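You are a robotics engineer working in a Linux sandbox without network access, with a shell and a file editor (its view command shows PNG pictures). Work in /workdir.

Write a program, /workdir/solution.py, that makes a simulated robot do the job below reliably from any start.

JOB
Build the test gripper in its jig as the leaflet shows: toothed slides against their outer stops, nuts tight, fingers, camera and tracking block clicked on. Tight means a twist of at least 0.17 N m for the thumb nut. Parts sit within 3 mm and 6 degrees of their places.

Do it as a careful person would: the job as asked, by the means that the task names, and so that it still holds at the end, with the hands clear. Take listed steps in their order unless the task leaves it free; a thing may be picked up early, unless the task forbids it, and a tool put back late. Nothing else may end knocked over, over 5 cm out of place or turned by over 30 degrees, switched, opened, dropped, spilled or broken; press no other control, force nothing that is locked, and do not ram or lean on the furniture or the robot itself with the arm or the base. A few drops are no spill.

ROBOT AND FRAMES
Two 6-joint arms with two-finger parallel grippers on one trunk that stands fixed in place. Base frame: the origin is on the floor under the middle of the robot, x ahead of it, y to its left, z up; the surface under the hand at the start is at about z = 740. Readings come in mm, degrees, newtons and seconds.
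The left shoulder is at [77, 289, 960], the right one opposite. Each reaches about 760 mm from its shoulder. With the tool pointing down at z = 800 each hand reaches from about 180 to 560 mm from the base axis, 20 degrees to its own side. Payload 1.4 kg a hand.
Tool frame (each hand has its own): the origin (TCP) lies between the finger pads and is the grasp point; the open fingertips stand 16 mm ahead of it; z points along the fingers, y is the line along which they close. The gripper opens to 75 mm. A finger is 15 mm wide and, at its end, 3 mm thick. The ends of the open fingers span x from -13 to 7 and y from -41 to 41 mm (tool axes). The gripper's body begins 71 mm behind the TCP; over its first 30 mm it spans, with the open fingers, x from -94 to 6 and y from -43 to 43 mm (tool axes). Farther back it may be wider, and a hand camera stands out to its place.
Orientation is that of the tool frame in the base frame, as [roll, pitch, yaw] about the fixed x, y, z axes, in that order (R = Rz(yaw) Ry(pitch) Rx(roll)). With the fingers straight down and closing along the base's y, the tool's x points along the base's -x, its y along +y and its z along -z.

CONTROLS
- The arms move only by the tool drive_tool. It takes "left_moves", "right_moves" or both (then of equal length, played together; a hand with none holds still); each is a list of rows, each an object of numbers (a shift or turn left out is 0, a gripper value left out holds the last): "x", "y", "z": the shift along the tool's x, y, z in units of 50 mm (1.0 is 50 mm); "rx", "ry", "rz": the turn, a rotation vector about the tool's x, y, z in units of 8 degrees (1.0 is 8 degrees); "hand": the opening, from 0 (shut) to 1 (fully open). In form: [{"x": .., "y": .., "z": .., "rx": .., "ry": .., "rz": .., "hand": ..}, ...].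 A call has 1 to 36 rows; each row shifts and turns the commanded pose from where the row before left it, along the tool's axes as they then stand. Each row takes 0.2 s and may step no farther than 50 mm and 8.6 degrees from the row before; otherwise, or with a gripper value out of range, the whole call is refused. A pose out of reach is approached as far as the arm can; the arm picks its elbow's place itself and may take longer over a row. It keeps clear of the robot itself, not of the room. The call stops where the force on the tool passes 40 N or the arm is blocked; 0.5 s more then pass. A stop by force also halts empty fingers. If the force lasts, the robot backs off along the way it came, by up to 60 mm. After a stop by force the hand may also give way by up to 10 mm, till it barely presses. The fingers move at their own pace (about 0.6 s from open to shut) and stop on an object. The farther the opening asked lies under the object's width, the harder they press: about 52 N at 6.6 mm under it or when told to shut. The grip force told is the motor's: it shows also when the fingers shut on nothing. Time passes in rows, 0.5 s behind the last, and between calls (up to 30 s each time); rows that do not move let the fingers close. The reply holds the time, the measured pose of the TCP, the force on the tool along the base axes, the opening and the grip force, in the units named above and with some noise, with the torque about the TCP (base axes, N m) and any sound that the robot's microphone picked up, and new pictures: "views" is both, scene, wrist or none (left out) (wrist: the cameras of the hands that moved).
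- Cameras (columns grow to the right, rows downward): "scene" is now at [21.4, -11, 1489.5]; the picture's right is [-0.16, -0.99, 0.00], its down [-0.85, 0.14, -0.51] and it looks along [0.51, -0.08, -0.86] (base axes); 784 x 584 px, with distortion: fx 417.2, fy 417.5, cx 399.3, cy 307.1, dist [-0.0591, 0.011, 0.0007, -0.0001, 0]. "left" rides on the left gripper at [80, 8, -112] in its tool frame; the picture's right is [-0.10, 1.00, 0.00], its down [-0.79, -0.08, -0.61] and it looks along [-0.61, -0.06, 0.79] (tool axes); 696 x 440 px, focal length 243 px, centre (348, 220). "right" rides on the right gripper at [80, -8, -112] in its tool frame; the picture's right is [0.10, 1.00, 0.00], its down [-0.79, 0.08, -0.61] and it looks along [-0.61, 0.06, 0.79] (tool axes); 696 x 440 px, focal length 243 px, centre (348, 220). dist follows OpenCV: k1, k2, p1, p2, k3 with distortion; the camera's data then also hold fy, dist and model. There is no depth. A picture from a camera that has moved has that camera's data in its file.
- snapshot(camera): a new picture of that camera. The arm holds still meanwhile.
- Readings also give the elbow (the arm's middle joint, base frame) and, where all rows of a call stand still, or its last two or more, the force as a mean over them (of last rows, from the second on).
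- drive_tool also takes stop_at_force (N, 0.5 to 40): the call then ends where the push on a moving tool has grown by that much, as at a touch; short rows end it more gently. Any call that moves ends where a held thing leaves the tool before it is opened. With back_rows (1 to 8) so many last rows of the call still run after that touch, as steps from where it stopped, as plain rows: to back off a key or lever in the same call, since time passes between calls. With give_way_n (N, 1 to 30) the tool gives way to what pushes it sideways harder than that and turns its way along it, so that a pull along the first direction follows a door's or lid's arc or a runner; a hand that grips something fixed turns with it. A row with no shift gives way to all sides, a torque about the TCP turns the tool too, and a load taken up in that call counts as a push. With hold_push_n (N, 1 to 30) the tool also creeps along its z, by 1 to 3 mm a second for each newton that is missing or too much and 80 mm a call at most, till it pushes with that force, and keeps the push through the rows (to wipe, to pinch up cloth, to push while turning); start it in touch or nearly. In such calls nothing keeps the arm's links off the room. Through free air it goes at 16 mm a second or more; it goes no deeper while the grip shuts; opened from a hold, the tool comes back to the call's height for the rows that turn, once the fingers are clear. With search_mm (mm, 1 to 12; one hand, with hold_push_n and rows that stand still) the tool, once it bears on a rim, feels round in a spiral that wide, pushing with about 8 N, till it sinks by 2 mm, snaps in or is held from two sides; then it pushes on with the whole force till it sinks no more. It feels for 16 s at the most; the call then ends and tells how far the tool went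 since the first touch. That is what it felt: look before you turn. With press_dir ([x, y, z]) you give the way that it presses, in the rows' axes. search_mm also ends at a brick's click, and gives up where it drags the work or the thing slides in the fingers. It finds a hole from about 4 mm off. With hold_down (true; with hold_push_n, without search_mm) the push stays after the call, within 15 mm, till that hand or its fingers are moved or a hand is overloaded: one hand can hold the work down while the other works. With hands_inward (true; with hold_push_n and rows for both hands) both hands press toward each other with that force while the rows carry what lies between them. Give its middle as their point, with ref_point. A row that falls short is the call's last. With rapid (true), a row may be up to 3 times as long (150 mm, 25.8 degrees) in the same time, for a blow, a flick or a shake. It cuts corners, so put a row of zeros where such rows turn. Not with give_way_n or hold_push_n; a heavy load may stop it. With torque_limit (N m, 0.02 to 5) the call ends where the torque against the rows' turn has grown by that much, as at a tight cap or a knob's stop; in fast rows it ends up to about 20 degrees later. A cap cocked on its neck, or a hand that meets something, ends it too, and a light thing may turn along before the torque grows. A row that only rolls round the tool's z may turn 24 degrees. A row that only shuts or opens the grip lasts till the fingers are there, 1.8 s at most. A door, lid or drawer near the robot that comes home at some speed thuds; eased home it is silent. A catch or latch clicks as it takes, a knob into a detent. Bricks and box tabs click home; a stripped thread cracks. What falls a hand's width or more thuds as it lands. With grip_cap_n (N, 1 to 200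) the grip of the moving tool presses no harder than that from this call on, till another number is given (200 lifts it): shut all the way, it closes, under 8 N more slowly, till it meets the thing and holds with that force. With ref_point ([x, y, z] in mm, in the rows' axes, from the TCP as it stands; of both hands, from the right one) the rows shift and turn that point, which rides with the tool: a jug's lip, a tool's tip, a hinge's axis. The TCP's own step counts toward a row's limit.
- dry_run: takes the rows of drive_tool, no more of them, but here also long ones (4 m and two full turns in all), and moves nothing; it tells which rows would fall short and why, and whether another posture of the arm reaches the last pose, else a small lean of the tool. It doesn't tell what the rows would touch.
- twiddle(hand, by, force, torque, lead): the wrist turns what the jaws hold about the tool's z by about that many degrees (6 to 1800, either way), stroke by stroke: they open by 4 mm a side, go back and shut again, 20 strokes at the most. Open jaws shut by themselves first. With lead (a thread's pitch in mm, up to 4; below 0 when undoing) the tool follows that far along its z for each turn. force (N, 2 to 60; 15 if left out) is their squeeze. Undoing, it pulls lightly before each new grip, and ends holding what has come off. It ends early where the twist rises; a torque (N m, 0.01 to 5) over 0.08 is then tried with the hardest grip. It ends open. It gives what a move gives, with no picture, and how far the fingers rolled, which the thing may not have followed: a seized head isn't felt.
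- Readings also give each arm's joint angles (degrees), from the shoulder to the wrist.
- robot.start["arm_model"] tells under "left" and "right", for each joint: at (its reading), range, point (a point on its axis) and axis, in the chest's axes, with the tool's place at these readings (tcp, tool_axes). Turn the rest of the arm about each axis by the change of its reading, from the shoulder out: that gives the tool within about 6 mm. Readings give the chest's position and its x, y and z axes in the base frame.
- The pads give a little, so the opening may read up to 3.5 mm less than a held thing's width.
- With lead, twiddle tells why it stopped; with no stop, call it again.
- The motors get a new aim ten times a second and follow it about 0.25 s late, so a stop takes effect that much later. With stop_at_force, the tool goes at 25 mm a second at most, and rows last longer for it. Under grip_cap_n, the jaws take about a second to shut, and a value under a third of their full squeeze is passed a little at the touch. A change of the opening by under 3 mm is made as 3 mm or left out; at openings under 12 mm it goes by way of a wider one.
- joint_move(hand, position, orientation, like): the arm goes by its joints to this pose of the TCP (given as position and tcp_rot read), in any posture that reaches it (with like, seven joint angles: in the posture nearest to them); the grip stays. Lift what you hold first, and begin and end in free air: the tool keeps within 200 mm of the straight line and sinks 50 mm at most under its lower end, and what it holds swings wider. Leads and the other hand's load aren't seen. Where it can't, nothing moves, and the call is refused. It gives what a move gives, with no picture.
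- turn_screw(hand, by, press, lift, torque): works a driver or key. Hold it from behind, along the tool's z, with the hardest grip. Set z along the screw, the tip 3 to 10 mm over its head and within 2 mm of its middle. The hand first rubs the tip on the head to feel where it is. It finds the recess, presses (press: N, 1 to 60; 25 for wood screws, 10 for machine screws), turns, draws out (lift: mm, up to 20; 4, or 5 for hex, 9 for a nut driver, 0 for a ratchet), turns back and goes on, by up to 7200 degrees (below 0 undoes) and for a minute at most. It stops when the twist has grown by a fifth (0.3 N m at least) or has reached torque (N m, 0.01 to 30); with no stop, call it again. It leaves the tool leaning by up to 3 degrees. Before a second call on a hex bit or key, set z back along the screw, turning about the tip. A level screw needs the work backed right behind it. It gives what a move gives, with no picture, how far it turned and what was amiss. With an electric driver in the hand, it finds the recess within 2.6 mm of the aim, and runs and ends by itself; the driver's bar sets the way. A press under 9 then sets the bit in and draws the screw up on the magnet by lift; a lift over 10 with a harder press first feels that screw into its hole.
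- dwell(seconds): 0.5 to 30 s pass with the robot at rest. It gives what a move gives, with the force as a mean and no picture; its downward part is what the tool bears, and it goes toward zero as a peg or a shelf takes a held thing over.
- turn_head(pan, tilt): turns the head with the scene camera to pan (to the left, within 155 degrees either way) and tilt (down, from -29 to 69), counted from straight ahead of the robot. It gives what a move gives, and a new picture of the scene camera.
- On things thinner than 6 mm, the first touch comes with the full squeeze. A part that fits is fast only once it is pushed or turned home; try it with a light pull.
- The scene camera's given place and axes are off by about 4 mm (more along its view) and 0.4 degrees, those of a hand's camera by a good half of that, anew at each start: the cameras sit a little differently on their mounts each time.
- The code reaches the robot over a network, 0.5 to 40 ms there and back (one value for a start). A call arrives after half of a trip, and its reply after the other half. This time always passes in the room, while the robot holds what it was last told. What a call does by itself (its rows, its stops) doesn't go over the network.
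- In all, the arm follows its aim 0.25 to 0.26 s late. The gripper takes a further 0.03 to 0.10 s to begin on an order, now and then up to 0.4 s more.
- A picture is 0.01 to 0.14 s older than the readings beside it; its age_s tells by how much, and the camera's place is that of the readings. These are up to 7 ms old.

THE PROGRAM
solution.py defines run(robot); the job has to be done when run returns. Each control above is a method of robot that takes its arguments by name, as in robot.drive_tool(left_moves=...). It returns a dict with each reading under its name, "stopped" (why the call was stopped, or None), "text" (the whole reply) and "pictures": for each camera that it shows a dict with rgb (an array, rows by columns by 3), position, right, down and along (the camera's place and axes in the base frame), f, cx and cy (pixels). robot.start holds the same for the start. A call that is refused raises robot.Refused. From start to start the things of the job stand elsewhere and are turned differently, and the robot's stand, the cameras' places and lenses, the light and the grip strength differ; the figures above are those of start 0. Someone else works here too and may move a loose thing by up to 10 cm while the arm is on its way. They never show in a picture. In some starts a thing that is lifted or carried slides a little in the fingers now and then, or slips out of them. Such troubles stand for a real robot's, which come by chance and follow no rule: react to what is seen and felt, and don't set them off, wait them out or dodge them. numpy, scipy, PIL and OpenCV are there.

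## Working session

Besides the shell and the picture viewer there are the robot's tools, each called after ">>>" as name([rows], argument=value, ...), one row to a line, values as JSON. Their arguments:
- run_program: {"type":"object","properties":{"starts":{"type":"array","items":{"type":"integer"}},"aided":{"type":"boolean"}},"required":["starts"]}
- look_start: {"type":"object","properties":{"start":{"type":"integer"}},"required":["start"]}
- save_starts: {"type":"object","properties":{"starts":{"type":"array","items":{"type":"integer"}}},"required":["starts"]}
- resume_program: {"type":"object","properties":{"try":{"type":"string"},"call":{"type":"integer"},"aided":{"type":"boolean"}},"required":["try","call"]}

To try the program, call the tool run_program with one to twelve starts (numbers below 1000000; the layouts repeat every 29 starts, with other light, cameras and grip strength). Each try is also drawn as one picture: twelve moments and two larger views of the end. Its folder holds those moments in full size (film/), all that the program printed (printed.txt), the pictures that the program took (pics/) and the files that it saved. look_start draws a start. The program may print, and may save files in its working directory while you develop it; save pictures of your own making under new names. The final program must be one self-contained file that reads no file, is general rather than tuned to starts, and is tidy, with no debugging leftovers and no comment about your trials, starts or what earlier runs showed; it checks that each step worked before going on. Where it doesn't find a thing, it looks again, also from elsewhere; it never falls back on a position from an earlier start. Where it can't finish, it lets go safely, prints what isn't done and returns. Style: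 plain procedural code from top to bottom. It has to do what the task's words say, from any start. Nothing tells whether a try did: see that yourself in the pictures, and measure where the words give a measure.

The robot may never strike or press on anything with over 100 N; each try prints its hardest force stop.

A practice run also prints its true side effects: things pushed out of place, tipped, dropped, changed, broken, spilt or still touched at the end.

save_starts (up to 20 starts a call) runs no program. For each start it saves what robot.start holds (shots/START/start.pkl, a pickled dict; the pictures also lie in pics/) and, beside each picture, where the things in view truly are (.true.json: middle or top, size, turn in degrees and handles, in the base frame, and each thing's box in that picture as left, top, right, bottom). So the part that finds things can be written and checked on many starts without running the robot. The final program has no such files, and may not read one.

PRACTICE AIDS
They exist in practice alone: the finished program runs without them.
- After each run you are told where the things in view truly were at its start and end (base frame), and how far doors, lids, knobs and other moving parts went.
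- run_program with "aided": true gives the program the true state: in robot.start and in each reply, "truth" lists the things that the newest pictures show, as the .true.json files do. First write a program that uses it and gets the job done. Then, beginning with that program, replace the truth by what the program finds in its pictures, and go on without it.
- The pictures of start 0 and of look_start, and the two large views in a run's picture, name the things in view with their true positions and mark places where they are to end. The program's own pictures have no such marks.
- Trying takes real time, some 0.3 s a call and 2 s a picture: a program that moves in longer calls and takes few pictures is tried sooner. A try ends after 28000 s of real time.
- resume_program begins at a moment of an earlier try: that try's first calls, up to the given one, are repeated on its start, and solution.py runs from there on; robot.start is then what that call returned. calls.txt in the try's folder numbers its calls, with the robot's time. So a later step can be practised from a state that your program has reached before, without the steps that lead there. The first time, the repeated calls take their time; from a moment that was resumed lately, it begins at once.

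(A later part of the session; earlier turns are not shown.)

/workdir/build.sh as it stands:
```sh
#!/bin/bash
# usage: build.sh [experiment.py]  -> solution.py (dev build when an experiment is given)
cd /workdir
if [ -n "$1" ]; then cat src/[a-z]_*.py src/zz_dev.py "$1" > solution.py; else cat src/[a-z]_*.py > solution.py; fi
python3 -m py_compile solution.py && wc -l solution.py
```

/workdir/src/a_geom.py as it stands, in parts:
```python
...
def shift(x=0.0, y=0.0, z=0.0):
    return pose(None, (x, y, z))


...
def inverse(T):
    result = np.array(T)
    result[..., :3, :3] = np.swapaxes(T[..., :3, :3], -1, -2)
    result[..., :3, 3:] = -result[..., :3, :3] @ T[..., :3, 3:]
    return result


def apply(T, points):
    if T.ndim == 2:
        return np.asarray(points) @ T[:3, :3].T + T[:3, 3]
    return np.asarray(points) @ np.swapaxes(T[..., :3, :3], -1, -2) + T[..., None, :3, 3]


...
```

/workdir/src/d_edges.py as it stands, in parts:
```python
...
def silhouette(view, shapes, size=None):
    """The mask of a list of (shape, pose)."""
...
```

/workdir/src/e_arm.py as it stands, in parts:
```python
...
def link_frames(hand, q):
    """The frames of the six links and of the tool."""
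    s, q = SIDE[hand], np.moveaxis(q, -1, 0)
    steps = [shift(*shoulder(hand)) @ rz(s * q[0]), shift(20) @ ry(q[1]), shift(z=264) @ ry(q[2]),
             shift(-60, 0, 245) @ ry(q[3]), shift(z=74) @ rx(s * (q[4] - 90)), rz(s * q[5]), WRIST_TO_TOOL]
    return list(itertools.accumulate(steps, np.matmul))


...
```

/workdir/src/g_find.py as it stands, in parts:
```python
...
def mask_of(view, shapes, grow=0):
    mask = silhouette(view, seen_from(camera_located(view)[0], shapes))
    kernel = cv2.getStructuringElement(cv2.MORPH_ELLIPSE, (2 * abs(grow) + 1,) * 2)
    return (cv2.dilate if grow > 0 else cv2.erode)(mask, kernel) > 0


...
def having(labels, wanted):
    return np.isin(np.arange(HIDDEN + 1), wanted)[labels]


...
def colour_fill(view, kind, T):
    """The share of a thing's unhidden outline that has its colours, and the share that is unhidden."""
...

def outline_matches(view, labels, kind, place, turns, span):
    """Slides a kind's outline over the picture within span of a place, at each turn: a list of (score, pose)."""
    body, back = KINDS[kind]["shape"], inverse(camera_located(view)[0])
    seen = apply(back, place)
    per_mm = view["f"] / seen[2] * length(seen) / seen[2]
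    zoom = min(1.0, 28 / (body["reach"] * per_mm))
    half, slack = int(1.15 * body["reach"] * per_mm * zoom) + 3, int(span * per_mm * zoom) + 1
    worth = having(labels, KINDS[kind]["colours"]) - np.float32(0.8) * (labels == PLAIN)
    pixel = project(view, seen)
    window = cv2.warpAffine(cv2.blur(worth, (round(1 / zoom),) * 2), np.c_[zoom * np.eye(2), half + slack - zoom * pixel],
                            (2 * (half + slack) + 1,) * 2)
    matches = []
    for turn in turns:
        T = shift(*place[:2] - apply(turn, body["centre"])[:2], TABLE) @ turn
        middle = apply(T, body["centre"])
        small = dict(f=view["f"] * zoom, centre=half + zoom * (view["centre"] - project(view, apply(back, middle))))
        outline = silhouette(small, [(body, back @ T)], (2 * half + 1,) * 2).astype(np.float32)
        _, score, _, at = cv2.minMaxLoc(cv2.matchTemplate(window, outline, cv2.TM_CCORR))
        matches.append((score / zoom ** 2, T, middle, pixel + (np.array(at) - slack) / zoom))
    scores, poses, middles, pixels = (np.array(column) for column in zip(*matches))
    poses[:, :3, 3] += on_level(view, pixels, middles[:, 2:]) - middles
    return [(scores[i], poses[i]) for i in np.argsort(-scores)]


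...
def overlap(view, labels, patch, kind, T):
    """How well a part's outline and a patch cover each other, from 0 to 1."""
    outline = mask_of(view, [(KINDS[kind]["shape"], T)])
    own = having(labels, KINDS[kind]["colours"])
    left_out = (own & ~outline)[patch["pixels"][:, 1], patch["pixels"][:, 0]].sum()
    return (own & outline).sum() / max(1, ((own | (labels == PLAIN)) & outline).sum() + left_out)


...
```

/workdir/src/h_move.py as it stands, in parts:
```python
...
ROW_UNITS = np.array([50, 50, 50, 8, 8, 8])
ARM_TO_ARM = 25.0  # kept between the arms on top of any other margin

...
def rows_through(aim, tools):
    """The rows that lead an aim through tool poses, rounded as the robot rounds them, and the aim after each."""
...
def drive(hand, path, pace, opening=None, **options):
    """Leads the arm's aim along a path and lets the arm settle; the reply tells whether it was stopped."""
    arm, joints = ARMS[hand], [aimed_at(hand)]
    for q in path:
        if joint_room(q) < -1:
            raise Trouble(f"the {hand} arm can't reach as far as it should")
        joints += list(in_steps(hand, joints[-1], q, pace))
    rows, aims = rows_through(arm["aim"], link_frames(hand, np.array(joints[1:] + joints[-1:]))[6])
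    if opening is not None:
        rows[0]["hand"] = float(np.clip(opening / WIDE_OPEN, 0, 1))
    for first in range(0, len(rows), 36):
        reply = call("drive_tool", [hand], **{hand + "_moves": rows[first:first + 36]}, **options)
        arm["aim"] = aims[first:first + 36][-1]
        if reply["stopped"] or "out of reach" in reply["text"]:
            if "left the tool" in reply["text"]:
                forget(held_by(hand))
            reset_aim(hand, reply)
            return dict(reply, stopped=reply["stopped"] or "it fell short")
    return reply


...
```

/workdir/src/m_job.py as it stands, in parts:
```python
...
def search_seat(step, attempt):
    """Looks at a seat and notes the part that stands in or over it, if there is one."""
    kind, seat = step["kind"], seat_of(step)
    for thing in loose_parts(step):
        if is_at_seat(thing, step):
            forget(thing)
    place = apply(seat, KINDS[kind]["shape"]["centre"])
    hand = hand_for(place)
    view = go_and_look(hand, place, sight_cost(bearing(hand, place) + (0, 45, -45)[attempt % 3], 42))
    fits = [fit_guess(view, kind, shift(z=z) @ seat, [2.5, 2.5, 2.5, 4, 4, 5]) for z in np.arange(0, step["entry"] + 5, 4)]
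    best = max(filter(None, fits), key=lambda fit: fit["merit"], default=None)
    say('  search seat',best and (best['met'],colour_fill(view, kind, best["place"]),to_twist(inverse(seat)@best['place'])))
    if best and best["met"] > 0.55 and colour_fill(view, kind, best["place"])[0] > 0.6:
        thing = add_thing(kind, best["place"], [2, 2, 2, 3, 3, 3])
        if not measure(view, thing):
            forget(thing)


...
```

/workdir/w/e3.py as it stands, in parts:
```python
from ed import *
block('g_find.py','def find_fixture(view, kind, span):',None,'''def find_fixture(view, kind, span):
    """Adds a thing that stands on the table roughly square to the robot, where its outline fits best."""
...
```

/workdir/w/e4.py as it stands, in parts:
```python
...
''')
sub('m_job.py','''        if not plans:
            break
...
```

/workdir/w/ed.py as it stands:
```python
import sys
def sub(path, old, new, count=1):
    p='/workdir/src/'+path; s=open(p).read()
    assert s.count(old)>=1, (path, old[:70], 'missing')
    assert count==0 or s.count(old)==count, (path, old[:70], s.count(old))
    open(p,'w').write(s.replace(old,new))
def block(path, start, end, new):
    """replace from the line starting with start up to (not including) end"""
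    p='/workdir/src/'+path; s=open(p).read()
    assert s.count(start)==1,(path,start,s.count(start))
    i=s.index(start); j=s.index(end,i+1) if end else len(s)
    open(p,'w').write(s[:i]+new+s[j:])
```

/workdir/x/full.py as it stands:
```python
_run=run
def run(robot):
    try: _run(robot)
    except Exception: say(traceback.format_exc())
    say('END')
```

```bash
cd /workdir/w && cat > e20.py <<'E'
from ed import *
sub('g_find.py','''def outline_matches(view, labels, kind, place, turns, span):''','''def showing(kind, T):
    """The pose of what is sure to stand out from the table: of a faint part just its top, to which it is flattened."""
    top = shift(z=apply(T, KINDS[kind]["shape"]["hull"])[:, 2].max())
    return top @ np.diag([1, 1, 0.05 if "faint" in KINDS[kind] else 1, 1]) @ inverse(top) @ T


def outline_matches(view, labels, kind, place, turns, span):''')
sub('g_find.py','''    worth = having(labels, KINDS[kind]["colours"]) - np.float32(0.8) * (labels == PLAIN)
''','''    worth = np.dstack([having(labels, KINDS[kind]["colours"]), np.float32(-0.8) * (labels == PLAIN)])
''')
sub('g_find.py','''        outline = silhouette(small, [(body, back @ T)], (2 * half + 1,) * 2).astype(np.float32)
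        _, score, _, at = cv2.minMaxLoc(cv2.matchTemplate(window, outline, cv2.TM_CCORR))
''','''        outlines = [silhouette(small, [(body, back @ U)], (2 * half + 1,) * 2) for U in (T, showing(kind, T))]
        _, score, _, at = cv2.minMaxLoc(cv2.matchTemplate(window, np.dstack(outlines).astype(np.float32), cv2.TM_CCORR))
''')
sub('g_find.py','''    outline = mask_of(view, [(KINDS[kind]["shape"], T)])
    own = having''','''    outline, sure = (mask_of(view, [(KINDS[kind]["shape"], U)]) for U in (T, showing(kind, T)))
    own = having''')
sub('g_find.py','''max(1, ((own | (labels == PLAIN)) & outline).sum() + left_out)''','''max(1, (own & outline | (labels == PLAIN) & sure).sum() + left_out)''')
sub('m_job.py','''best["met"] > 0.55 and colour_fill(view, kind, best["place"])[0] > 0.6:''','''best["met"] > 0.55 and ("faint" in KINDS[kind] or colour_fill(view, kind, best["place"])[0] > 0.6):''')
sub('h_move.py','''    rows, aims = rows_through(arm["aim"], link_frames(hand, np.array(joints[1:] + joints[-1:]))[6])
''','''    pause = 8 if min(q[2] for q in joints) < STRETCHED else 1
    rows, aims = rows_through(arm["aim"], link_frames(hand, np.array(joints[1:] + joints[-1:] * pause))[6])
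''')
sub('h_move.py','''ARM_TO_ARM = 25.0''','''STRETCHED = 32.0  # an arm whose elbow has been straighter than this takes longer to come to rest
ARM_TO_ARM = 25.0''')
E
python3 e20.py; cd ..; H=block python3 w/rec.py 51_25 0 730 -84 60 62 73 75; grep -n "def silhouette" -A14 src/*.py | cut -c1-170
```

```text
60 block [ 0. -0.  1.] met 0.70 merit 0.70 ov 0.84 te 0.00 len 195 -> 1.54
60 block [-0. -0.  1.] met 0.70 merit 0.70 ov 0.84 te 0.09 len 195 -> 1.41
60 block [0. 0. 1.] met 0.70 merit 0.70 ov 0.84 te 0.09 len 195 -> 1.41
60 block [-0.  0.  1.] met 0.70 merit 0.70 ov 0.84 te 0.12 len 195 -> 1.36
60 block [ 0. -0. -1.] met 0.66 merit 0.65 ov 0.84 te 0.24 len 163 -> 1.13
[75 t0 r3]   recognise [731. -82. 750.] 499 [1] -> ('block', array([-0., -0.,  1.])) 1.4
62 block [-0.  0.  1.] met 0.67 merit 0.66 ov 0.82 te 0.00 len 185 -> 1.48
62 block [0. 0. 1.] met 0.67 merit 0.66 ov 0.82 te 0.11 len 185 -> 1.32
62 block [-0. -0.  1.] met 0.67 merit 0.66 ov 0.82 te 0.11 len 185 -> 1.32
62 block [ 0. -0.  1.] met 0.67 merit 0.66 ov 0.82 te 0.14 len 185 -> 1.27
62 block [1. 0. 0.] met 0.60 merit 0.60 ov 0.83 te 0.17 len 136 -> 1.16
[75 t0 r6]   recognise [728. -75. 750.] 473 [1] -> ('block', array([ 0., -0.,  1.])) 1.3
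73 block [-0. -0.  1.] met 0.66 merit 0.66 ov 0.84 te 0.00 len 192 -> 1.50
73 block [ 0. -0.  1.] met 0.66 merit 0.66 ov 0.84 te 0.11 len 192 -> 1.33
73 block [-0.  0.  1.] met 0.66 merit 0.66 ov 0.84 te 0.11 len 192 -> 1.33
73 block [0. 0. 1.] met 0.66 merit 0.66 ov 0.84 te 0.14 len 192 -> 1.28
73 block [-0.  0. -1.] met 0.60 merit 0.60 ov 0.84 te 0.29 len 159 -> 1.01
[75 t0 r9]   recognise [730. -87. 750.] 504 [1] -> ('block', array([-0., -0.,  1.])) 1.5
75 block [ 0. -0.  1.] met 0.71 merit 0.71 ov 0.84 te 0.00 len 195 -> 1.55
75 block [-0. -0.  1.] met 0.71 merit 0.71 ov 0.84 te 0.08 len 195 -> 1.42
75 block [0. 0. 1.] met 0.71 merit 0.71 ov 0.84 te 0.08 len 195 -> 1.42
75 block [-0.  0.  1.] met 0.71 merit 0.71 ov 0.84 te 0.11 len 195 -> 1.38
75 block [ 0.  0. -1.] met 0.68 merit 0.68 ov 0.83 te 0.22 len 163 -> 1.18
[75 t0 r12]   recognise [732. -82. 750.] 490 [1] -> ('block', array([ 0., -0.,  1.])) 1.5
src/d_edges.py:38:def silhouette(view, shapes, size=None):
src/d_edges.py-39-    """The mask of a list of (shape, pose)."""
src/d_edges.py-40-    mask = np.zeros(size or view["rgb"].shape[:2], np.uint8)
src/d_edges.py-41-    for points in (apply(T, hull) for body, T in shapes for hull in body["hulls"]):
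src/d_edges.py-42-        ahead, behind = points[points[:, 2] > 10], points[points[:, 2] <= 10]
src/d_edges.py-43-        if len(ahead) and len(behind):
src/d_edges.py-44-            reach = behind - ahead[:, None]
src/d_edges.py-45-            cuts = ahead[:, None] + reach * (10 - ahead[:, None, 2:]) / reach[..., 2:]
src/d_edges.py-46-            ahead = np.vstack([ahead, cuts.reshape(-1, 3)])
src/d_edges.py-47-        if len(ahead):
src/d_edges.py-48-            cv2.fillConvexPoly(mask, cv2.convexHull((16 * project(view, ahead)).astype(np.int32)), 1, shift=4)
src/d_edges.py-49-    return mask
src/d_edges.py-50-
src/d_edges.py-51-
src/d_edges.py-52-def hidden(points, blockers, grow):
```

```bash
cd /workdir && cat src/j_plan.py src/l_nuts.py
```

```text
# ---------------------------------------------------------------------------
# Planning grasps: which hand takes a part how, and where it is set down to be taken anew
# ---------------------------------------------------------------------------

PAD_DEPTHS = {4: 0.0, 8: 1.0, 11: 3.0, 14: 7.0}  # how far toward the fingertips the grip point lies, and its cost
STANDOFF, LIFT = 40.0, 30.0
REGRASP_COST = 25.0


def grasps(kind):
    """All ways to hold a part: the tool's poses in its frame, with grip frames, widths and costs."""
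    if "grasps" not in KINDS[kind]:
        rows = [(shift(*point) @ turn_onto(Y_AXIS, axis) @ rz(flip) @ ry(angle), depth, width, cost + PAD_DEPTHS[depth])
                for point, axis, width, cost in KINDS[kind]["grips"] for flip in (0, 180)
                for angle in range(0, 360, 10) for depth in PAD_DEPTHS]
        grips, depths, widths, costs = (np.array(column) for column in zip(*rows))
        tools = grips @ np.array([shift(1.5, 0, -depth) for depth in depths])
        KINDS[kind]["grasps"] = dict(tools=tools, grips=grips, widths=widths, costs=costs, fits={})
    return KINDS[kind]["grasps"]


def grasp_fits(kind, i):
    """Whether the hand can close on the part without meeting it anywhere else."""
    data = grasps(kind)
    if i not in data["fits"]:
        part = [(KINDS[kind]["shape"], np.eye(4))]
        data["fits"][i] = all(clearance(hand_shapes(data["tools"][i], data["widths"][i] + spare), part, 2.0) > 1.3
                              for spare in (4, 12))
    return data["fits"][i]


def standoff(tool):
    return shift(*STANDOFF * unit(UP - tool[:3, 2])) @ tool


def stance_costs(hand, kind, T, rise):
    """What each grasp costs with the part at a pose, from which it has to rise; infinite where the arm can't."""
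    data = grasps(kind)
    tools, costs = T @ data["tools"], np.full(len(data["tools"]), np.inf)
    i = np.flatnonzero(tools[:, 2, 2] < 0.02)
    i = i[joint_room(joints_for(hand, tools[i])) > -8]
    i = i[apply(tools[i], HAND_CORNERS * [1, 0.5, 1])[..., 2].min(1) > TABLE + 0.5]
    q = np.array([readings_for(hand, shift(z=z) @ tools[i]) for z in (0, rise)])
    room, stretch = joint_room(q).min(0) * (trunk_room(hand, q[0]) > 10), np.maximum(80 - q[..., 2].min(0), 0)
    lean = angle_between(tools[i, :3, 2], -UP)
    costs[i] = np.where(room > 5, (lean / 25) ** 2 + (np.maximum(18 - room, 0) / 3) ** 2 + (stretch / 17) ** 3, np.inf)
    return costs


def stance_opening(hand, kind, i, T, rise, around):
    """How wide the jaws may open with the part at a pose; None if the hand has no room there or on its way."""
    data, body = grasps(kind), KINDS[kind]["shape"]
    tool, width = T @ data["tools"][i], data["widths"][i]
    poses = [tool, between(tool, standoff(tool), 0.4), shift(z=rise / 2) @ tool, standoff(tool)]
    readings = readings_for(hand, np.array(poses))
    if joint_room(readings).min() < 2 or trunk_room(hand, readings).min() < 0:
        return None
    for spare in (18, 12, 7):
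        opening = min(width + spare, WIDE_OPEN)
        if (all(clearance(arm_shapes(hand, q, opening)[-7:], around, margin) >= margin
                for q, margin in zip(readings, (1.5, 2.5, 2.5, 6)))
                and all(clearance(hand_shapes(U, opening), [(body, T)], 1.0) > 0.8 for U in poses[1::2])):
            return opening
    return None


def free_spots(thing, count):
    """Clear places on the table to set a part down, one each near a few points that the hands reach well."""
    table = things_of("table")[0]
    grid = np.array([[x, y, TABLE + 8] for x in np.arange(table["pose"][0, 3] - 300, 520, 15)
                     for y in np.arange(-420, 421, 15.0)])
    room = np.min([distance_to(body, apply(inverse(T), grid))
                   for body, T in thing_shapes(thing, table) + WORLD["clutter"]], 0) - thing["shape"]["reach"]
    costs = [np.where(room > 8, np.linalg.norm(grid[:, :2] - wish, axis=1) - 4 * np.minimum(room, 55), np.inf)
             for wish in ((370, 0), (390, -280), (390, 280))[:count]]
    return [grid[cost.argmin(), :2] for cost in costs if np.isfinite(cost.min())]


def cheapest_chain(costs, goals, usable):
    """The cheapest list of (hold, from, to) from the first place to one of the goals.
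    costs[place, hold] gets struck out where usable(place, hold) says no."""
    while True:
        left, levels = np.where(goals, 0, np.inf), []
        for _ in range(1 if goals[1:].all() else 4):
            left[0] = np.inf
            onward = costs + left[:, None]
            through = costs + onward.min(0) + REGRASP_COST
            levels.append((through.argmin(1), onward.argmin(0)))
            left = np.where(goals, 0, through.min(1))
        if not np.isfinite(left[0]):
            return None
        chain, place = [], 0
        for holds, places in levels[::-1]:
            if not goals[place]:
                chain.append((holds[place], place, places[holds[place]]))
                place = chain[-1][2]
        failed = next(((place, hold) for hold, *ends in chain for place in ends if not usable(place, hold)), None)
        if failed is None:
            return chain
        costs[failed] = np.inf


def grasp_costs(kind, shunned):
    """What each grasp costs in itself; those like the ones that have failed cost more."""
    data = grasps(kind)
    axes = data["tools"][:, :3, 1:3].swapaxes(1, 2)
    return data["costs"] + sum(15 * (angle_between(axes, tool[:3, 1:3].T).max(1) < 25) for tool in shunned)


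def plan_grasp(thing, lift, seats, rise, shunned):
    """The next carry on a part's way to one of its seats; None if there is no way."""
    kind, data = thing["kind"], grasps(thing["kind"])
    count, around = len(data["tools"]), thing_shapes(thing) + WORLD["clutter"]
    for regrasping in (False, True):
        places = [(place_of(thing), lift)] + [(seat, rise) for seat in seats]
        for spot in free_spots(thing, 3) if regrasping else []:
            places += [(shift(*spot, TABLE) @ rz(yaw) @ rest, LIFT) for rest in steady_poses(kind) for yaw in range(0, 360, 30)]
        goals = np.isin(np.arange(len(places)) - 1, range(len(seats)))
        costs = np.array([np.concatenate([stance_costs(hand, kind, *place) for hand in HANDS]) for place in places], np.float32)
        costs += np.tile(grasp_costs(kind, shunned), 2) / 2
        costs[goals] *= 2
        openings = {}

        def usable(place, hold):
            hand, i = HANDS[hold // count], hold % count
            if not grasp_fits(kind, i):
                costs[:, i::count] = np.inf
                return False
            if (place, hold) not in openings:
                openings[place, hold] = stance_opening(hand, kind, i, *places[place], around)
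            return openings[place, hold] is not None

        chain = cheapest_chain(costs, goals, usable)
        if chain:
            hold, _, end = chain[0]
            i, cost = hold % count, costs[0, hold] + costs[end, hold]
            if regrasping or cost < REGRASP_COST + 10:
                return dict(thing=thing, hand=HANDS[hold // count], tool=data["tools"][i], grip=data["grips"][i],
                            width=data["widths"][i], opening=openings[0, hold], release=openings[end, hold], lift=lift,
                            to=places[end][0], seat=end - 1 if goals[end] else None, cost=cost + REGRASP_COST * len(chain))
    return None


def plan_slanted_grasp(thing, lift, shunned):
    """A grasp that only serves to bring a part out of an awkward place; None if there is none."""
    kind, data = thing["kind"], grasps(thing["kind"])
    grips, around = place_of(thing) @ data["grips"], thing_shapes() + WORLD["clutter"]
    pivots = rz(heading(grips[:, :3, 1]))
    pivots[:, :, 3] = grips[:, :, 3]
    slants = list(itertools.product(range(-36, 37, 12), range(-24, 25, 12), (0, 5), (0, 2.5)))
    poses = np.array([shift(z=up) @ pivots @ rz(yaw) @ ry(tilt) @ rx(pitch) @ inverse(pivots) @ place_of(thing)
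                      for yaw, tilt, pitch, up in slants])
    costs = np.array([[stance_costs(hand, kind, T, lift) + (yaw / 8) ** 2 + (tilt / 5) ** 2 + 2 * up for hand in HANDS]
                      for T, (yaw, tilt, _, up) in zip(poses, slants)]) + grasp_costs(kind, shunned)
    for slant, side, i in zip(*np.unravel_index(np.argsort(costs, None)[:min(2000, np.isfinite(costs).sum())], costs.shape)):
        opening = grasp_fits(kind, i) and stance_opening(HANDS[side], kind, i, poses[slant, i], lift, around)
        if opening:
            return dict(thing=thing, hand=HANDS[side], tool=inverse(place_of(thing)) @ poses[slant, i] @ data["tools"][i],
                        grip=data["grips"][i], width=data["widths"][i], opening=opening, lift=lift, to=None, seat=None,
                        cost=costs[slant, side, i])
    return None


def plan_rake(thing):
    """The hand, its pose on a part's top and the way along which it can draw the part nearer; None if it can't."""
    T, body, hand = place_of(thing), thing["shape"], hand_for(middle_of(thing))
    hull = apply(T, body["hull"])
    top = hull[hull[:, 2] > hull[:, 2].max() - 2].mean(0)
    ways, others = ring(45, 0, 24), thing_shapes(thing, *things_of("table")) + WORLD["clutter"]
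    rooms = np.array([[clearance([(body, shift(*share * way) @ T)], others, 60) for share in (0.4, 1)] for way in ways])
    costs = np.where(rooms.min(1) > 5, np.linalg.norm(top + ways - shoulder(hand), axis=1) - 0.5 * rooms[:, 1], np.inf)
    turns = np.array([rz(bearing(hand, top) + azimuth) @ ry(180 - lean) @ rz(roll) for lean in range(20, 66, 5)
                      for azimuth in (0, 15, -15, 30, -30) for roll in (0, 30, -30, 60, -60, 85, -85, 105, -105)])
    around = surroundings(hand, thing)
    for margin, way in itertools.product((10, 3), ways[np.argsort(costs)[:min(8, np.isfinite(costs).sum())]]):
        tools = shift(*top - 4 * unit(way) + 3 * UP) @ turns @ shift(z=-15)
        stops = np.stack([readings_for(hand, shift(*offset) @ tools) for offset in (0 * UP, 20 * UP, way, way + 30 * UP)], 1)
        for i in np.flatnonzero(joint_room(stops).min(1) > 8):
            if (all(room_at(hand, q, around, 0, margin) >= margin for q in stops[i])
                    and clearance(hand_shapes(shift(z=4) @ tools[i], 0), [(body, T)], 1.0) > 0.5):
                return hand, inverse(T) @ tools[i], way
    return None


# ---------------------------------------------------------------------------
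# The thumb nuts: a leaning hand turns them stroke by stroke about their studs
# ---------------------------------------------------------------------------

STROKE_STEP, NUT_OPENING, NUT_PITCH = 7.0, 41.0, 1.0
TIGHT_AFTER = {0.4: 1, 0.22: 3, 0.17: 8}  # so many strokes with such a twist, in N m as read, make a nut tight


def plan_strokes(nut, step):
    """The hand and the tool's poses on the seated nut, in clockwise order, of the longest free stroke."""
    around, choices = thing_shapes(nut) + WORLD["clutter"], []
    for hand, lean in itertools.product(HANDS, range(10, 61, 10)):
        tools = rz(-np.arange(0, 480, STROKE_STEP)) @ shift(z=14) @ ry(180 - lean) @ shift(1.5, 0, -11)
        q, count = readings_for(hand, seat_of(step, tools)), 0
        for i in range(len(tools)):
            free = (joint_room(q[i]) > 7 and q[i, 2] > 55 and trunk_room(hand, q[i]) > 10
                    and clearance(arm_shapes(hand, q[i], NUT_OPENING), around, 2.5) >= 2.5)
            count = min(count + 1, 18) if free else 0
            if count > 3:
                cost = lean / 10 - count + np.maximum(80 - q[i + 1 - count:i + 1, 2], 0).mean() / 8
                choices.append((cost, hand, tools[i + 1 - count:i + 1]))
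    if not choices:
        raise Trouble(f"there is no room to turn the {step['label']}")
    return min(choices, key=lambda choice: choice[0])[1:]


def stroke(nut, step, hand, tools):
    """Grips the nut and turns it, lets go and swings back over it; returns the twist at the stroke's end."""
    arm, seat = ARMS[hand], shift(z=max(0.0, miss_of(nut, step)[2])) @ seat_of(step)
    move(hand, [readings_for(hand, seat @ tools[0]) - arm["lag"]], NEAR)
    note_lag(hand, 0.4)
    set_jaws(hand, 0)
    gripped = abs(arm["opening"] - 24) < 3
    reply = drive(hand, readings_for(hand, seat @ tools), TRAVEL) if gripped else None
    turned = np.argmin([gap(seat @ tool, place_of(hand))[1] for tool in tools])
    set_jaws(hand, NUT_OPENING)
    move(hand, readings_for(hand, shift(z=10) @ seat @ tools[turned::-1]) - arm["lag"], TRAVEL)
    if not gripped:
        raise Trouble(f"the jaws missed the {step['label']}")
    say('  stroke',turned,reply[hand + "_wrist_torque"],arm['lag'])
    return reply[hand + "_wrist_torque"][2]


def screw_down(nut, step):
    """Turns a nut that stands on its stud until it is down and tight."""
    hand, tools = plan_strokes(nut, step)
    park(OTHER[hand])
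    first = shift(z=miss_of(nut, step)[2]) @ seat_of(step, tools[0])
    line_up(hand, shift(z=10) @ first, first, NUT_OPENING)
    per_stroke = NUT_PITCH * STROKE_STEP * (len(tools) - 1) / 360
    say('  strokes',hand,len(tools),angle_between(tools[0][:3,2],-UP),readings_for(hand,seat_of(step,tools[[0,-1]])))
    twists = []
    for count in range(int((miss_of(nut, step)[2] + 3) / per_stroke * 1.3) + 10):
        if count % 4 == 0:
            loosen(nut, np.eye(4), [0.2, 0.2, 0.3 + 4 * per_stroke, 0.5, 0.5, 0])
            look(hand)
            say('  nut',nut['seen'],miss_of(nut,step))
            if nut["seen"] is False or length(miss_of(nut, step)[:2]) > 3:
                raise Trouble(f"the {step['label']} is off its stud")
        twists.append(stroke(nut, step, hand, tools))
        if any(np.sum(np.array(twists) > twist) >= strokes for twist, strokes in TIGHT_AFTER.items()):
            loosen(nut, np.eye(4), [0.2, 0.2, 1, 0.5, 0.5, 0])
            go_straight(hand, standoff(place_of(hand)))
            look(hand)
            return
    raise Trouble(f"the {step['label']} does not get tight")


def retighten(attempt):
    """The second nut may settle the stack under the first."""
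    screw_down(WORLD["built"]["far thumb nut"], step_named("far thumb nut"))
```

```bash
cd /workdir && cat src/k_work.py
```

```text
# ---------------------------------------------------------------------------
# Taking hold of a part, setting it down and letting go
# The joints trail their aim by friction. After a run-up they do so alike each time, so it can be allowed for.
# ---------------------------------------------------------------------------

RAKE_PUSH = 5.0


def run_up(hand, near, goal, opening):
    """A joint offset from which every joint comes to near the way it goes on to the goal."""
    q, around = readings_for(hand, near), surroundings(hand)
    back = readings_for(hand, between(near, goal, -1 / gap(near, goal)[0])) - q
    for distance in (15, 25, 35):
        offset = np.where(back > 0, 1, -1) * np.maximum(distance * np.abs(back), 2 * SLACK + 0.3)
        offset = np.clip(q + offset, JOINT_LOW + 1, JOINT_HIGH - 1) - q
        if room_at(hand, q + offset, around, opening, 10.0) > 5:
            break
    return offset


def note_lag(hand, share=0.6):
    arm = ARMS[hand]
    arm["lag"] = share * (arm["q"] - aimed_at(hand)) + (1 - share) * arm.get("lag", 0)


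def line_up(hand, near, goal, opening=None):
    """Goes to near on the way to a goal, with a run-up, and notes the lag."""
    q = readings_for(hand, near)
    ARMS[hand]["run-up"] = run_up(hand, near, goal, opening)
    travel(hand, q + ARMS[hand]["run-up"], opening)
    move(hand, [q], NEAR)
    note_lag(hand, 1)


def close_in(hand, near, goal):
    """Goes back to repeat the run-up, and on through near to the goal."""
    arm, q = ARMS[hand], readings_for(hand, near)
    path = np.vstack([q, q + arm["run-up"], q, straight(hand, near, goal)])
    move(hand, path - arm["lag"], NEAR)


def go_straight(hand, goal, pace=NEAR):
    move(hand, straight(hand, place_of(hand), goal), pace)


def tool_for(thing, T):
    """The pose to ask of a hand so that the part it holds comes to a pose."""
    return T @ inverse(from_twist(ARMS[thing["parent"]]["errors"][JITTER]) @ thing["pose"])


def face(thing, hand, near, goal, opening):
    """Lines a hand up for a part, and makes sure that the part is still there."""
    before = place_of(thing)
    park(OTHER[hand])
    line_up(hand, near, goal, opening)
    look(hand)
    if not thing["seen"]:
        lose(thing)
    if not thing["seen"] or gap(before, place_of(thing))[0] > 6:
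        raise Trouble(f"the {thing['kind']} is not where it was")


def reach_for(thing, plan):
    """Sets the open jaws round a part."""
    hand, goal = plan["hand"], place_of(thing) @ plan["tool"]
    face(thing, hand, standoff(goal), goal, plan["opening"])
    for allowed in (1.2, 1.6, 2.2, 3.0):
        goal = place_of(thing) @ plan["tool"]
        close_in(hand, standoff(goal), goal)
        note_lag(hand)
        look(hand)
        say('  at grasp: miss',to_twist(inverse(place_of(thing) @ plan["tool"]) @ place_of(hand)),'lag',ARMS[hand]['lag'])
        miss = length((inverse(place_of(thing) @ plan["tool"]) @ place_of(hand))[:3, 3] * [1, 0.7, 1])
        if thing["seen"] is False or miss > 8:
            break
        if miss < allowed:
            return
    raise Trouble(f"the jaws did not get round the {thing['kind']}")


def grip(thing, plan):
    """Shuts the jaws on a part, which they centre and turn square to themselves."""
    hand, before = plan["hand"], place_of(plan["hand"])
    WORLD["handled"].add(thing["kind"])
    set_jaws(hand, 0)
    say('  width',ARMS[hand]["opening"],plan["width"],DEV['last'][hand+'_grasp_force'],to_twist(inverse(before)@place_of(hand)))
    excess = ARMS[hand]["opening"] - plan["width"]
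    if not -5 < excess < (15 if plan["to"] is None else 2.5):
        set_jaws(hand, plan["opening"])
        raise Trouble(f"the jaws did not close on the {thing['kind']} as planned")
    hand_over(thing, hand)
    ARMS[hand]["width"] = ARMS[hand]["opening"]
    if excess > 2.5:
        return loosen(thing, place_of(hand), [2, 2, 2, 6, 6, 6])
    frame = thing["pose"] @ plan["grip"]
    pinched = turn_onto(frame[:3, 1], Y_AXIS) @ frame
    pinched[:3, 3] = frame[:3, 3] * [1, 0, 1]
    if gap(frame, pinched)[1] > 5:
        thing["pose"] = pinched @ inverse(plan["grip"])
        loosen(thing, place_of(hand), [2, 0, 2, 0, 5, 0])
    loosen(thing, place_of(hand), [0.3, 3, 0.3, 4, 1, 4])
    hold_to(thing, plan["grip"], pinched, [50, 0.3, 50, 1.1, 50, 1.1])
    if KINDS[thing["kind"]].get("rolls"):
        loosen(thing, place_of(thing), [0, 0, 0, 0, 0, 6])


def check_hold(thing):
    """Looks at the part in the hand; returns whether it has slid."""
    hand, before = thing["parent"], thing["pose"]
    look(hand)
    if ARMS[hand]["opening"] < 1.5:
        forget(thing)
    if held_by(hand) is not thing or ARMS[hand]["opening"] < ARMS[hand]["width"] - 3:
        raise Trouble(f"the {thing['kind']} slipped out of the hand")
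    distance, angle = gap(before, thing["pose"])
    return distance > 1.5 or angle > 1.5


def pick(thing, plan, shunned):
    """Takes a part and lifts it; a grasp that fails is noted among the shunned."""
    hand = plan["hand"]
    shunned.append(plan["tool"])
    reach_for(thing, plan)
    grip(thing, plan)
    shunned.pop()
    go_straight(hand, shift(z=plan["lift"]) @ place_of(hand))
    check_hold(thing)
    say('  in hand',thing['seen'],to_twist(plan["tool"] @ thing["pose"]),np.sqrt(np.diag(WORLD['cov'])[thing['slot']]))


def let_go(hand, opening, falls=0.0):
    """Opens the jaws, draws them back and looks at what they held, which may fall by so much."""
    thing = held_by(hand)
    if thing:
        hand_over(thing, None)
        thing.pop("play", None)
        thing["pose"] = shift(z=-falls) @ thing["pose"]
        loosen(thing, np.eye(4), [0.7, 0.7, 0.7 + falls / 3, 1.5, 1.5, 1.5])
    set_jaws(hand, opening)
    go_straight(hand, standoff(place_of(hand)))
    look(hand)


def set_down(thing, T, opening):
    """Stands a held part on the table."""
    hand = thing["parent"]
    for _ in range(3):
        line_up(hand, tool_for(thing, shift(z=15) @ T), tool_for(thing, T))
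        if not check_hold(thing):
            break
    close_in(hand, tool_for(thing, shift(z=15) @ T), tool_for(thing, shift(z=-2.5) @ T))
    let_go(hand, opening)
    if not thing["seen"]:
        lose(thing)


def rake(thing, hand, tool, way):
    """Draws a part over the table with the tips of the shut jaws on its top."""
    face(thing, hand, shift(z=20) @ place_of(thing) @ tool, place_of(thing) @ tool, 0)
    WORLD["handled"].add(thing["kind"])
    start = place_of(thing) @ tool
    close_in(hand, shift(z=20) @ start, start)
    path = np.vstack([aimed_at(hand), straight(hand, start, shift(*way) @ start) - ARMS[hand]["lag"]])
    pull = RAKE_PUSH * (0.4 * unit(way) - UP)
    aims = [loaded(hand, q, true_frames(hand, q)[6][:3, 3], pull if i else -RAKE_PUSH * UP) for i, q in enumerate(path)]
    lose(thing)
    move(hand, aims[:1] + aims + [path[-1], raised(hand, path[-1], 30)], NEAR / 2)


# ---------------------------------------------------------------------------
# Fitting a part into its seat
# ---------------------------------------------------------------------------

HOVER, DIP = 9.0, 6.0  # how far above the work the run-up ends, and how far into it a first try goes
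SNAP_PUSHES = (14, 18, 22, 27, 32)
PECKS = [(0, 0), (0, 0), (-1.5, 0), (1.5, 0), (0, 1.2), (0, -1.2), (-3, 0), (3, 0), (-1.5, 1.2), (1.5, -1.2),
         (-1.5, -1.2), (1.5, 1.2)]  # along and across the camera's line of sight, along which it judges worst


def seat_of(step, turn=np.eye(4)):
    return place_of(WORLD["built"][step["on"]]) @ step["seat"] @ turn


def miss_of(thing, step):
    """How a part stands as against the nearest of its seats: a shift and a turn in the seat's axes."""
    return min((to_twist(inverse(seat) @ place_of(thing)) for seat in seat_of(step, alike(step["kind"]))),
               key=lambda twist: length(twist[3:]))


def loaded(hand, q, point, force, torque=(0, 0, 0)):
    """The aim with which an arm that is held at q bears on a point with a force and a torque, in base axes."""
    rates = joint_rates(hand, true_frames(hand, q), point)
    torques = np.degrees(rates[:3].T @ force) / 1000 + rates[3:].T @ torque
    return q + torques * (1 / STIFFNESS + np.maximum(ARMS[hand]["errors"][SAG], 0))


def note_touch():
    """The housing has some play in the jig, and the slides have some along their guides."""
    loosen(WORLD["housing"], np.eye(4), [0.15, 0.15, 0.02, 0.03, 0.03, 0.1])
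    for slide in things_of("slide"):
        if slide["parent"] is WORLD["housing"]:
            loosen(slide, place_of(slide), [0.4, 0, 0, 0, 0, 0])


def press(thing, q, force, wiggle=0.0):
    """Bears down on a held part from an aim, wiggling it round and about its axis. The load is taken off again
    within the call, or the arm would count as blocked."""
    hand, point = thing["parent"], place_of(thing)[:3, 3]
    sways = wiggle * rz(np.arange(0, 720, 90) if wiggle else np.zeros(2))[:, :3, 0]
    twists = 0.03 * wiggle * np.sin(np.arange(len(sways)))
    path = [loaded(hand, q, point, sway - force * UP, twist * UP) for sway, twist in zip(sways, twists)]
    steady = loaded(hand, q, point, -force * UP)
    drive(hand, [steady] + path + [steady, q], CARRY)
    note_touch()


def has_snapped(step):
    return step["snaps"] and WORLD["snapped"]


def enter(thing, step, turn, peck):
    """One try at starting a held part into its seat; returns whether it went in."""
    hand, entry = thing["parent"], step["entry"]
    started = (entry + max(entry - DIP, step["free"])) / 2

    def at(height):
        return tool_for(thing, shift(*peck, height) @ seat_of(step, turn))

    for allowed in (0.8, 1.0, 1.3, 2.0, 3.0):
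        close_in(hand, at(entry + HOVER), at(entry + 4))
        note_lag(hand)
        check_hold(thing)
        say('  hover',peck,miss_of(thing,step),ARMS[hand]['lag'])
        if length((place_of(thing) - shift(*peck) @ seat_of(step))[:2, 3]) < allowed:
            break
    path = straight(hand, place_of(hand), at(entry - DIP)) - ARMS[hand]["lag"]
    move(hand, path, NEAR)
    note_touch()
    check_hold(thing)
    say('  dip',miss_of(thing,step))
    if miss_of(thing, step)[2] > started:
        press(thing, path[-1], 5 if thing["shape"]["reach"] < 45 else 3, 1.5)
        check_hold(thing)
        say('  nudged',miss_of(thing,step))
    return miss_of(thing, step)[2] < started or has_snapped(step)


def push_home(thing, step, turn, height):
    """Leads a started part down to a height over its seat and pushes it if need be; returns whether it is home."""
    hand = thing["parent"]
    path = straight(hand, place_of(hand), tool_for(thing, shift(z=height - 1) @ seat_of(step, turn))) - ARMS[hand]["lag"]
    move(hand, path, NEAR)
    for force in (0, 6) + (SNAP_PUSHES if step["snaps"] else (8, 10)):
        if force:
            press(thing, path[-1], force, 1.5 * (force <= 10))
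        check_hold(thing)
        say('  pushed',force,miss_of(thing,step),ARMS[hand]['force'])
        over = miss_of(thing, step)[2] - height
        if WORLD["snapped"] if step["snaps"] else over < (2.5 if force else 1.5):
            return True
        if force > 6 and over > step["free"] + 4:
            break
    return False


def lowest_hold(thing, step, turn, opening):
    """How far over its seat a part has to be let go for the jaws to stay clear of the work."""
    around = thing_shapes()
    for height in np.arange(0, step["drop"], 1.0):
        tool = shift(z=height) @ seat_of(step, turn) @ inverse(thing["pose"])
        if all(clearance(jaw_shapes(tool, width), around, 1.0) > 0.7 for width in (ARMS[thing["parent"]]["opening"], opening)):
            return height
    return step["drop"]


def build_on(thing, step):
    """Notes a part as part of the work."""
    mate = WORLD["built"][step["on"]]
    hand_over(thing, mate)
    thing.pop("play", None)
    seat = min(step["seat"] @ alike(step["kind"]), key=lambda seat: gap(seat, thing["pose"])[1])
    loosen(thing, np.eye(4), [0.2, 0.2, 0.2 + abs(miss_of(thing, step)[2]), 0.3, 0.3, 0.3])
    hold_to(thing, np.eye(4), seat, [0.3, 0.3, 0.3, 0.4, 0.4, 0.7])
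    WORLD["built"][step["label"]] = thing
    note_touch()


def put_in(thing, step, plan):
    """Fits a held part into its seat and lets go of it."""
    hand, turn, jams = thing["parent"], alike(step["kind"])[plan["seat"]], 0
    for _ in range(3):
        near = tool_for(thing, shift(z=step["entry"] + HOVER + 3) @ seat_of(step, turn))
        line_up(hand, near, shift(z=-10) @ near)
        if not check_hold(thing):
            break
    sight = rz(heading((place_of(thing) - place_of(hand) @ CAMERA_MOUNT[hand])[:, 3]))[:2, :2]
    for peck in PECKS:
        if enter(thing, step, turn, sight @ peck):
            if step["kind"] == "nut":
                return let_go(hand, plan["release"])
            height = lowest_hold(thing, step, turn, plan["release"])
            thing["play"] = [0, 0, 3, 0, 0, 0]
            if push_home(thing, step, turn, height):
                if step["snaps"]:
                    build_on(thing, step)
                return let_go(hand, plan["release"], max(0.0, miss_of(thing, step)[2]))
            go_straight(hand, tool_for(thing, shift(z=step["entry"] + HOVER) @ seat_of(step, turn)))
            del thing["play"]
            jams += 1
            if jams == 3:
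                break
    raise Trouble(f"the {step['label']} does not go in")


def snap_on(thing, step, plan):
    """Once a part has been heard to snap on it belongs to the work, whatever comes after, and is never pulled at."""
    WORLD["snapped"] = False
    try:
        put_in(thing, step, plan)
    finally:
        if WORLD["snapped"] and step["label"] not in WORLD["built"]:
            forget(thing)
            THINGS.append(thing)
            build_on(thing, step)
```

```bash
cd /workdir && ./build.sh x/full.py && cat tr
```

```text
2726 solution.py
#!/bin/bash
# tr RUN : troubles of each start of a run
for d in /workdir/runs/${1}_start*; do echo "== $(basename $d)"; grep -a 'PRINT\|Traceback\|Error\|CHECKPOINT\|  slide ' $d/out.txt | grep -v 'is in place' | awk '/CHECKPOINT/{c=$5; next} {print c, $0}' | sed -E 's/ r[0-9]+\]/]/; s/PRINT (Trouble: )?//; s/; the commanded pose.*//' | cut -c1-${2:-130}; done
```

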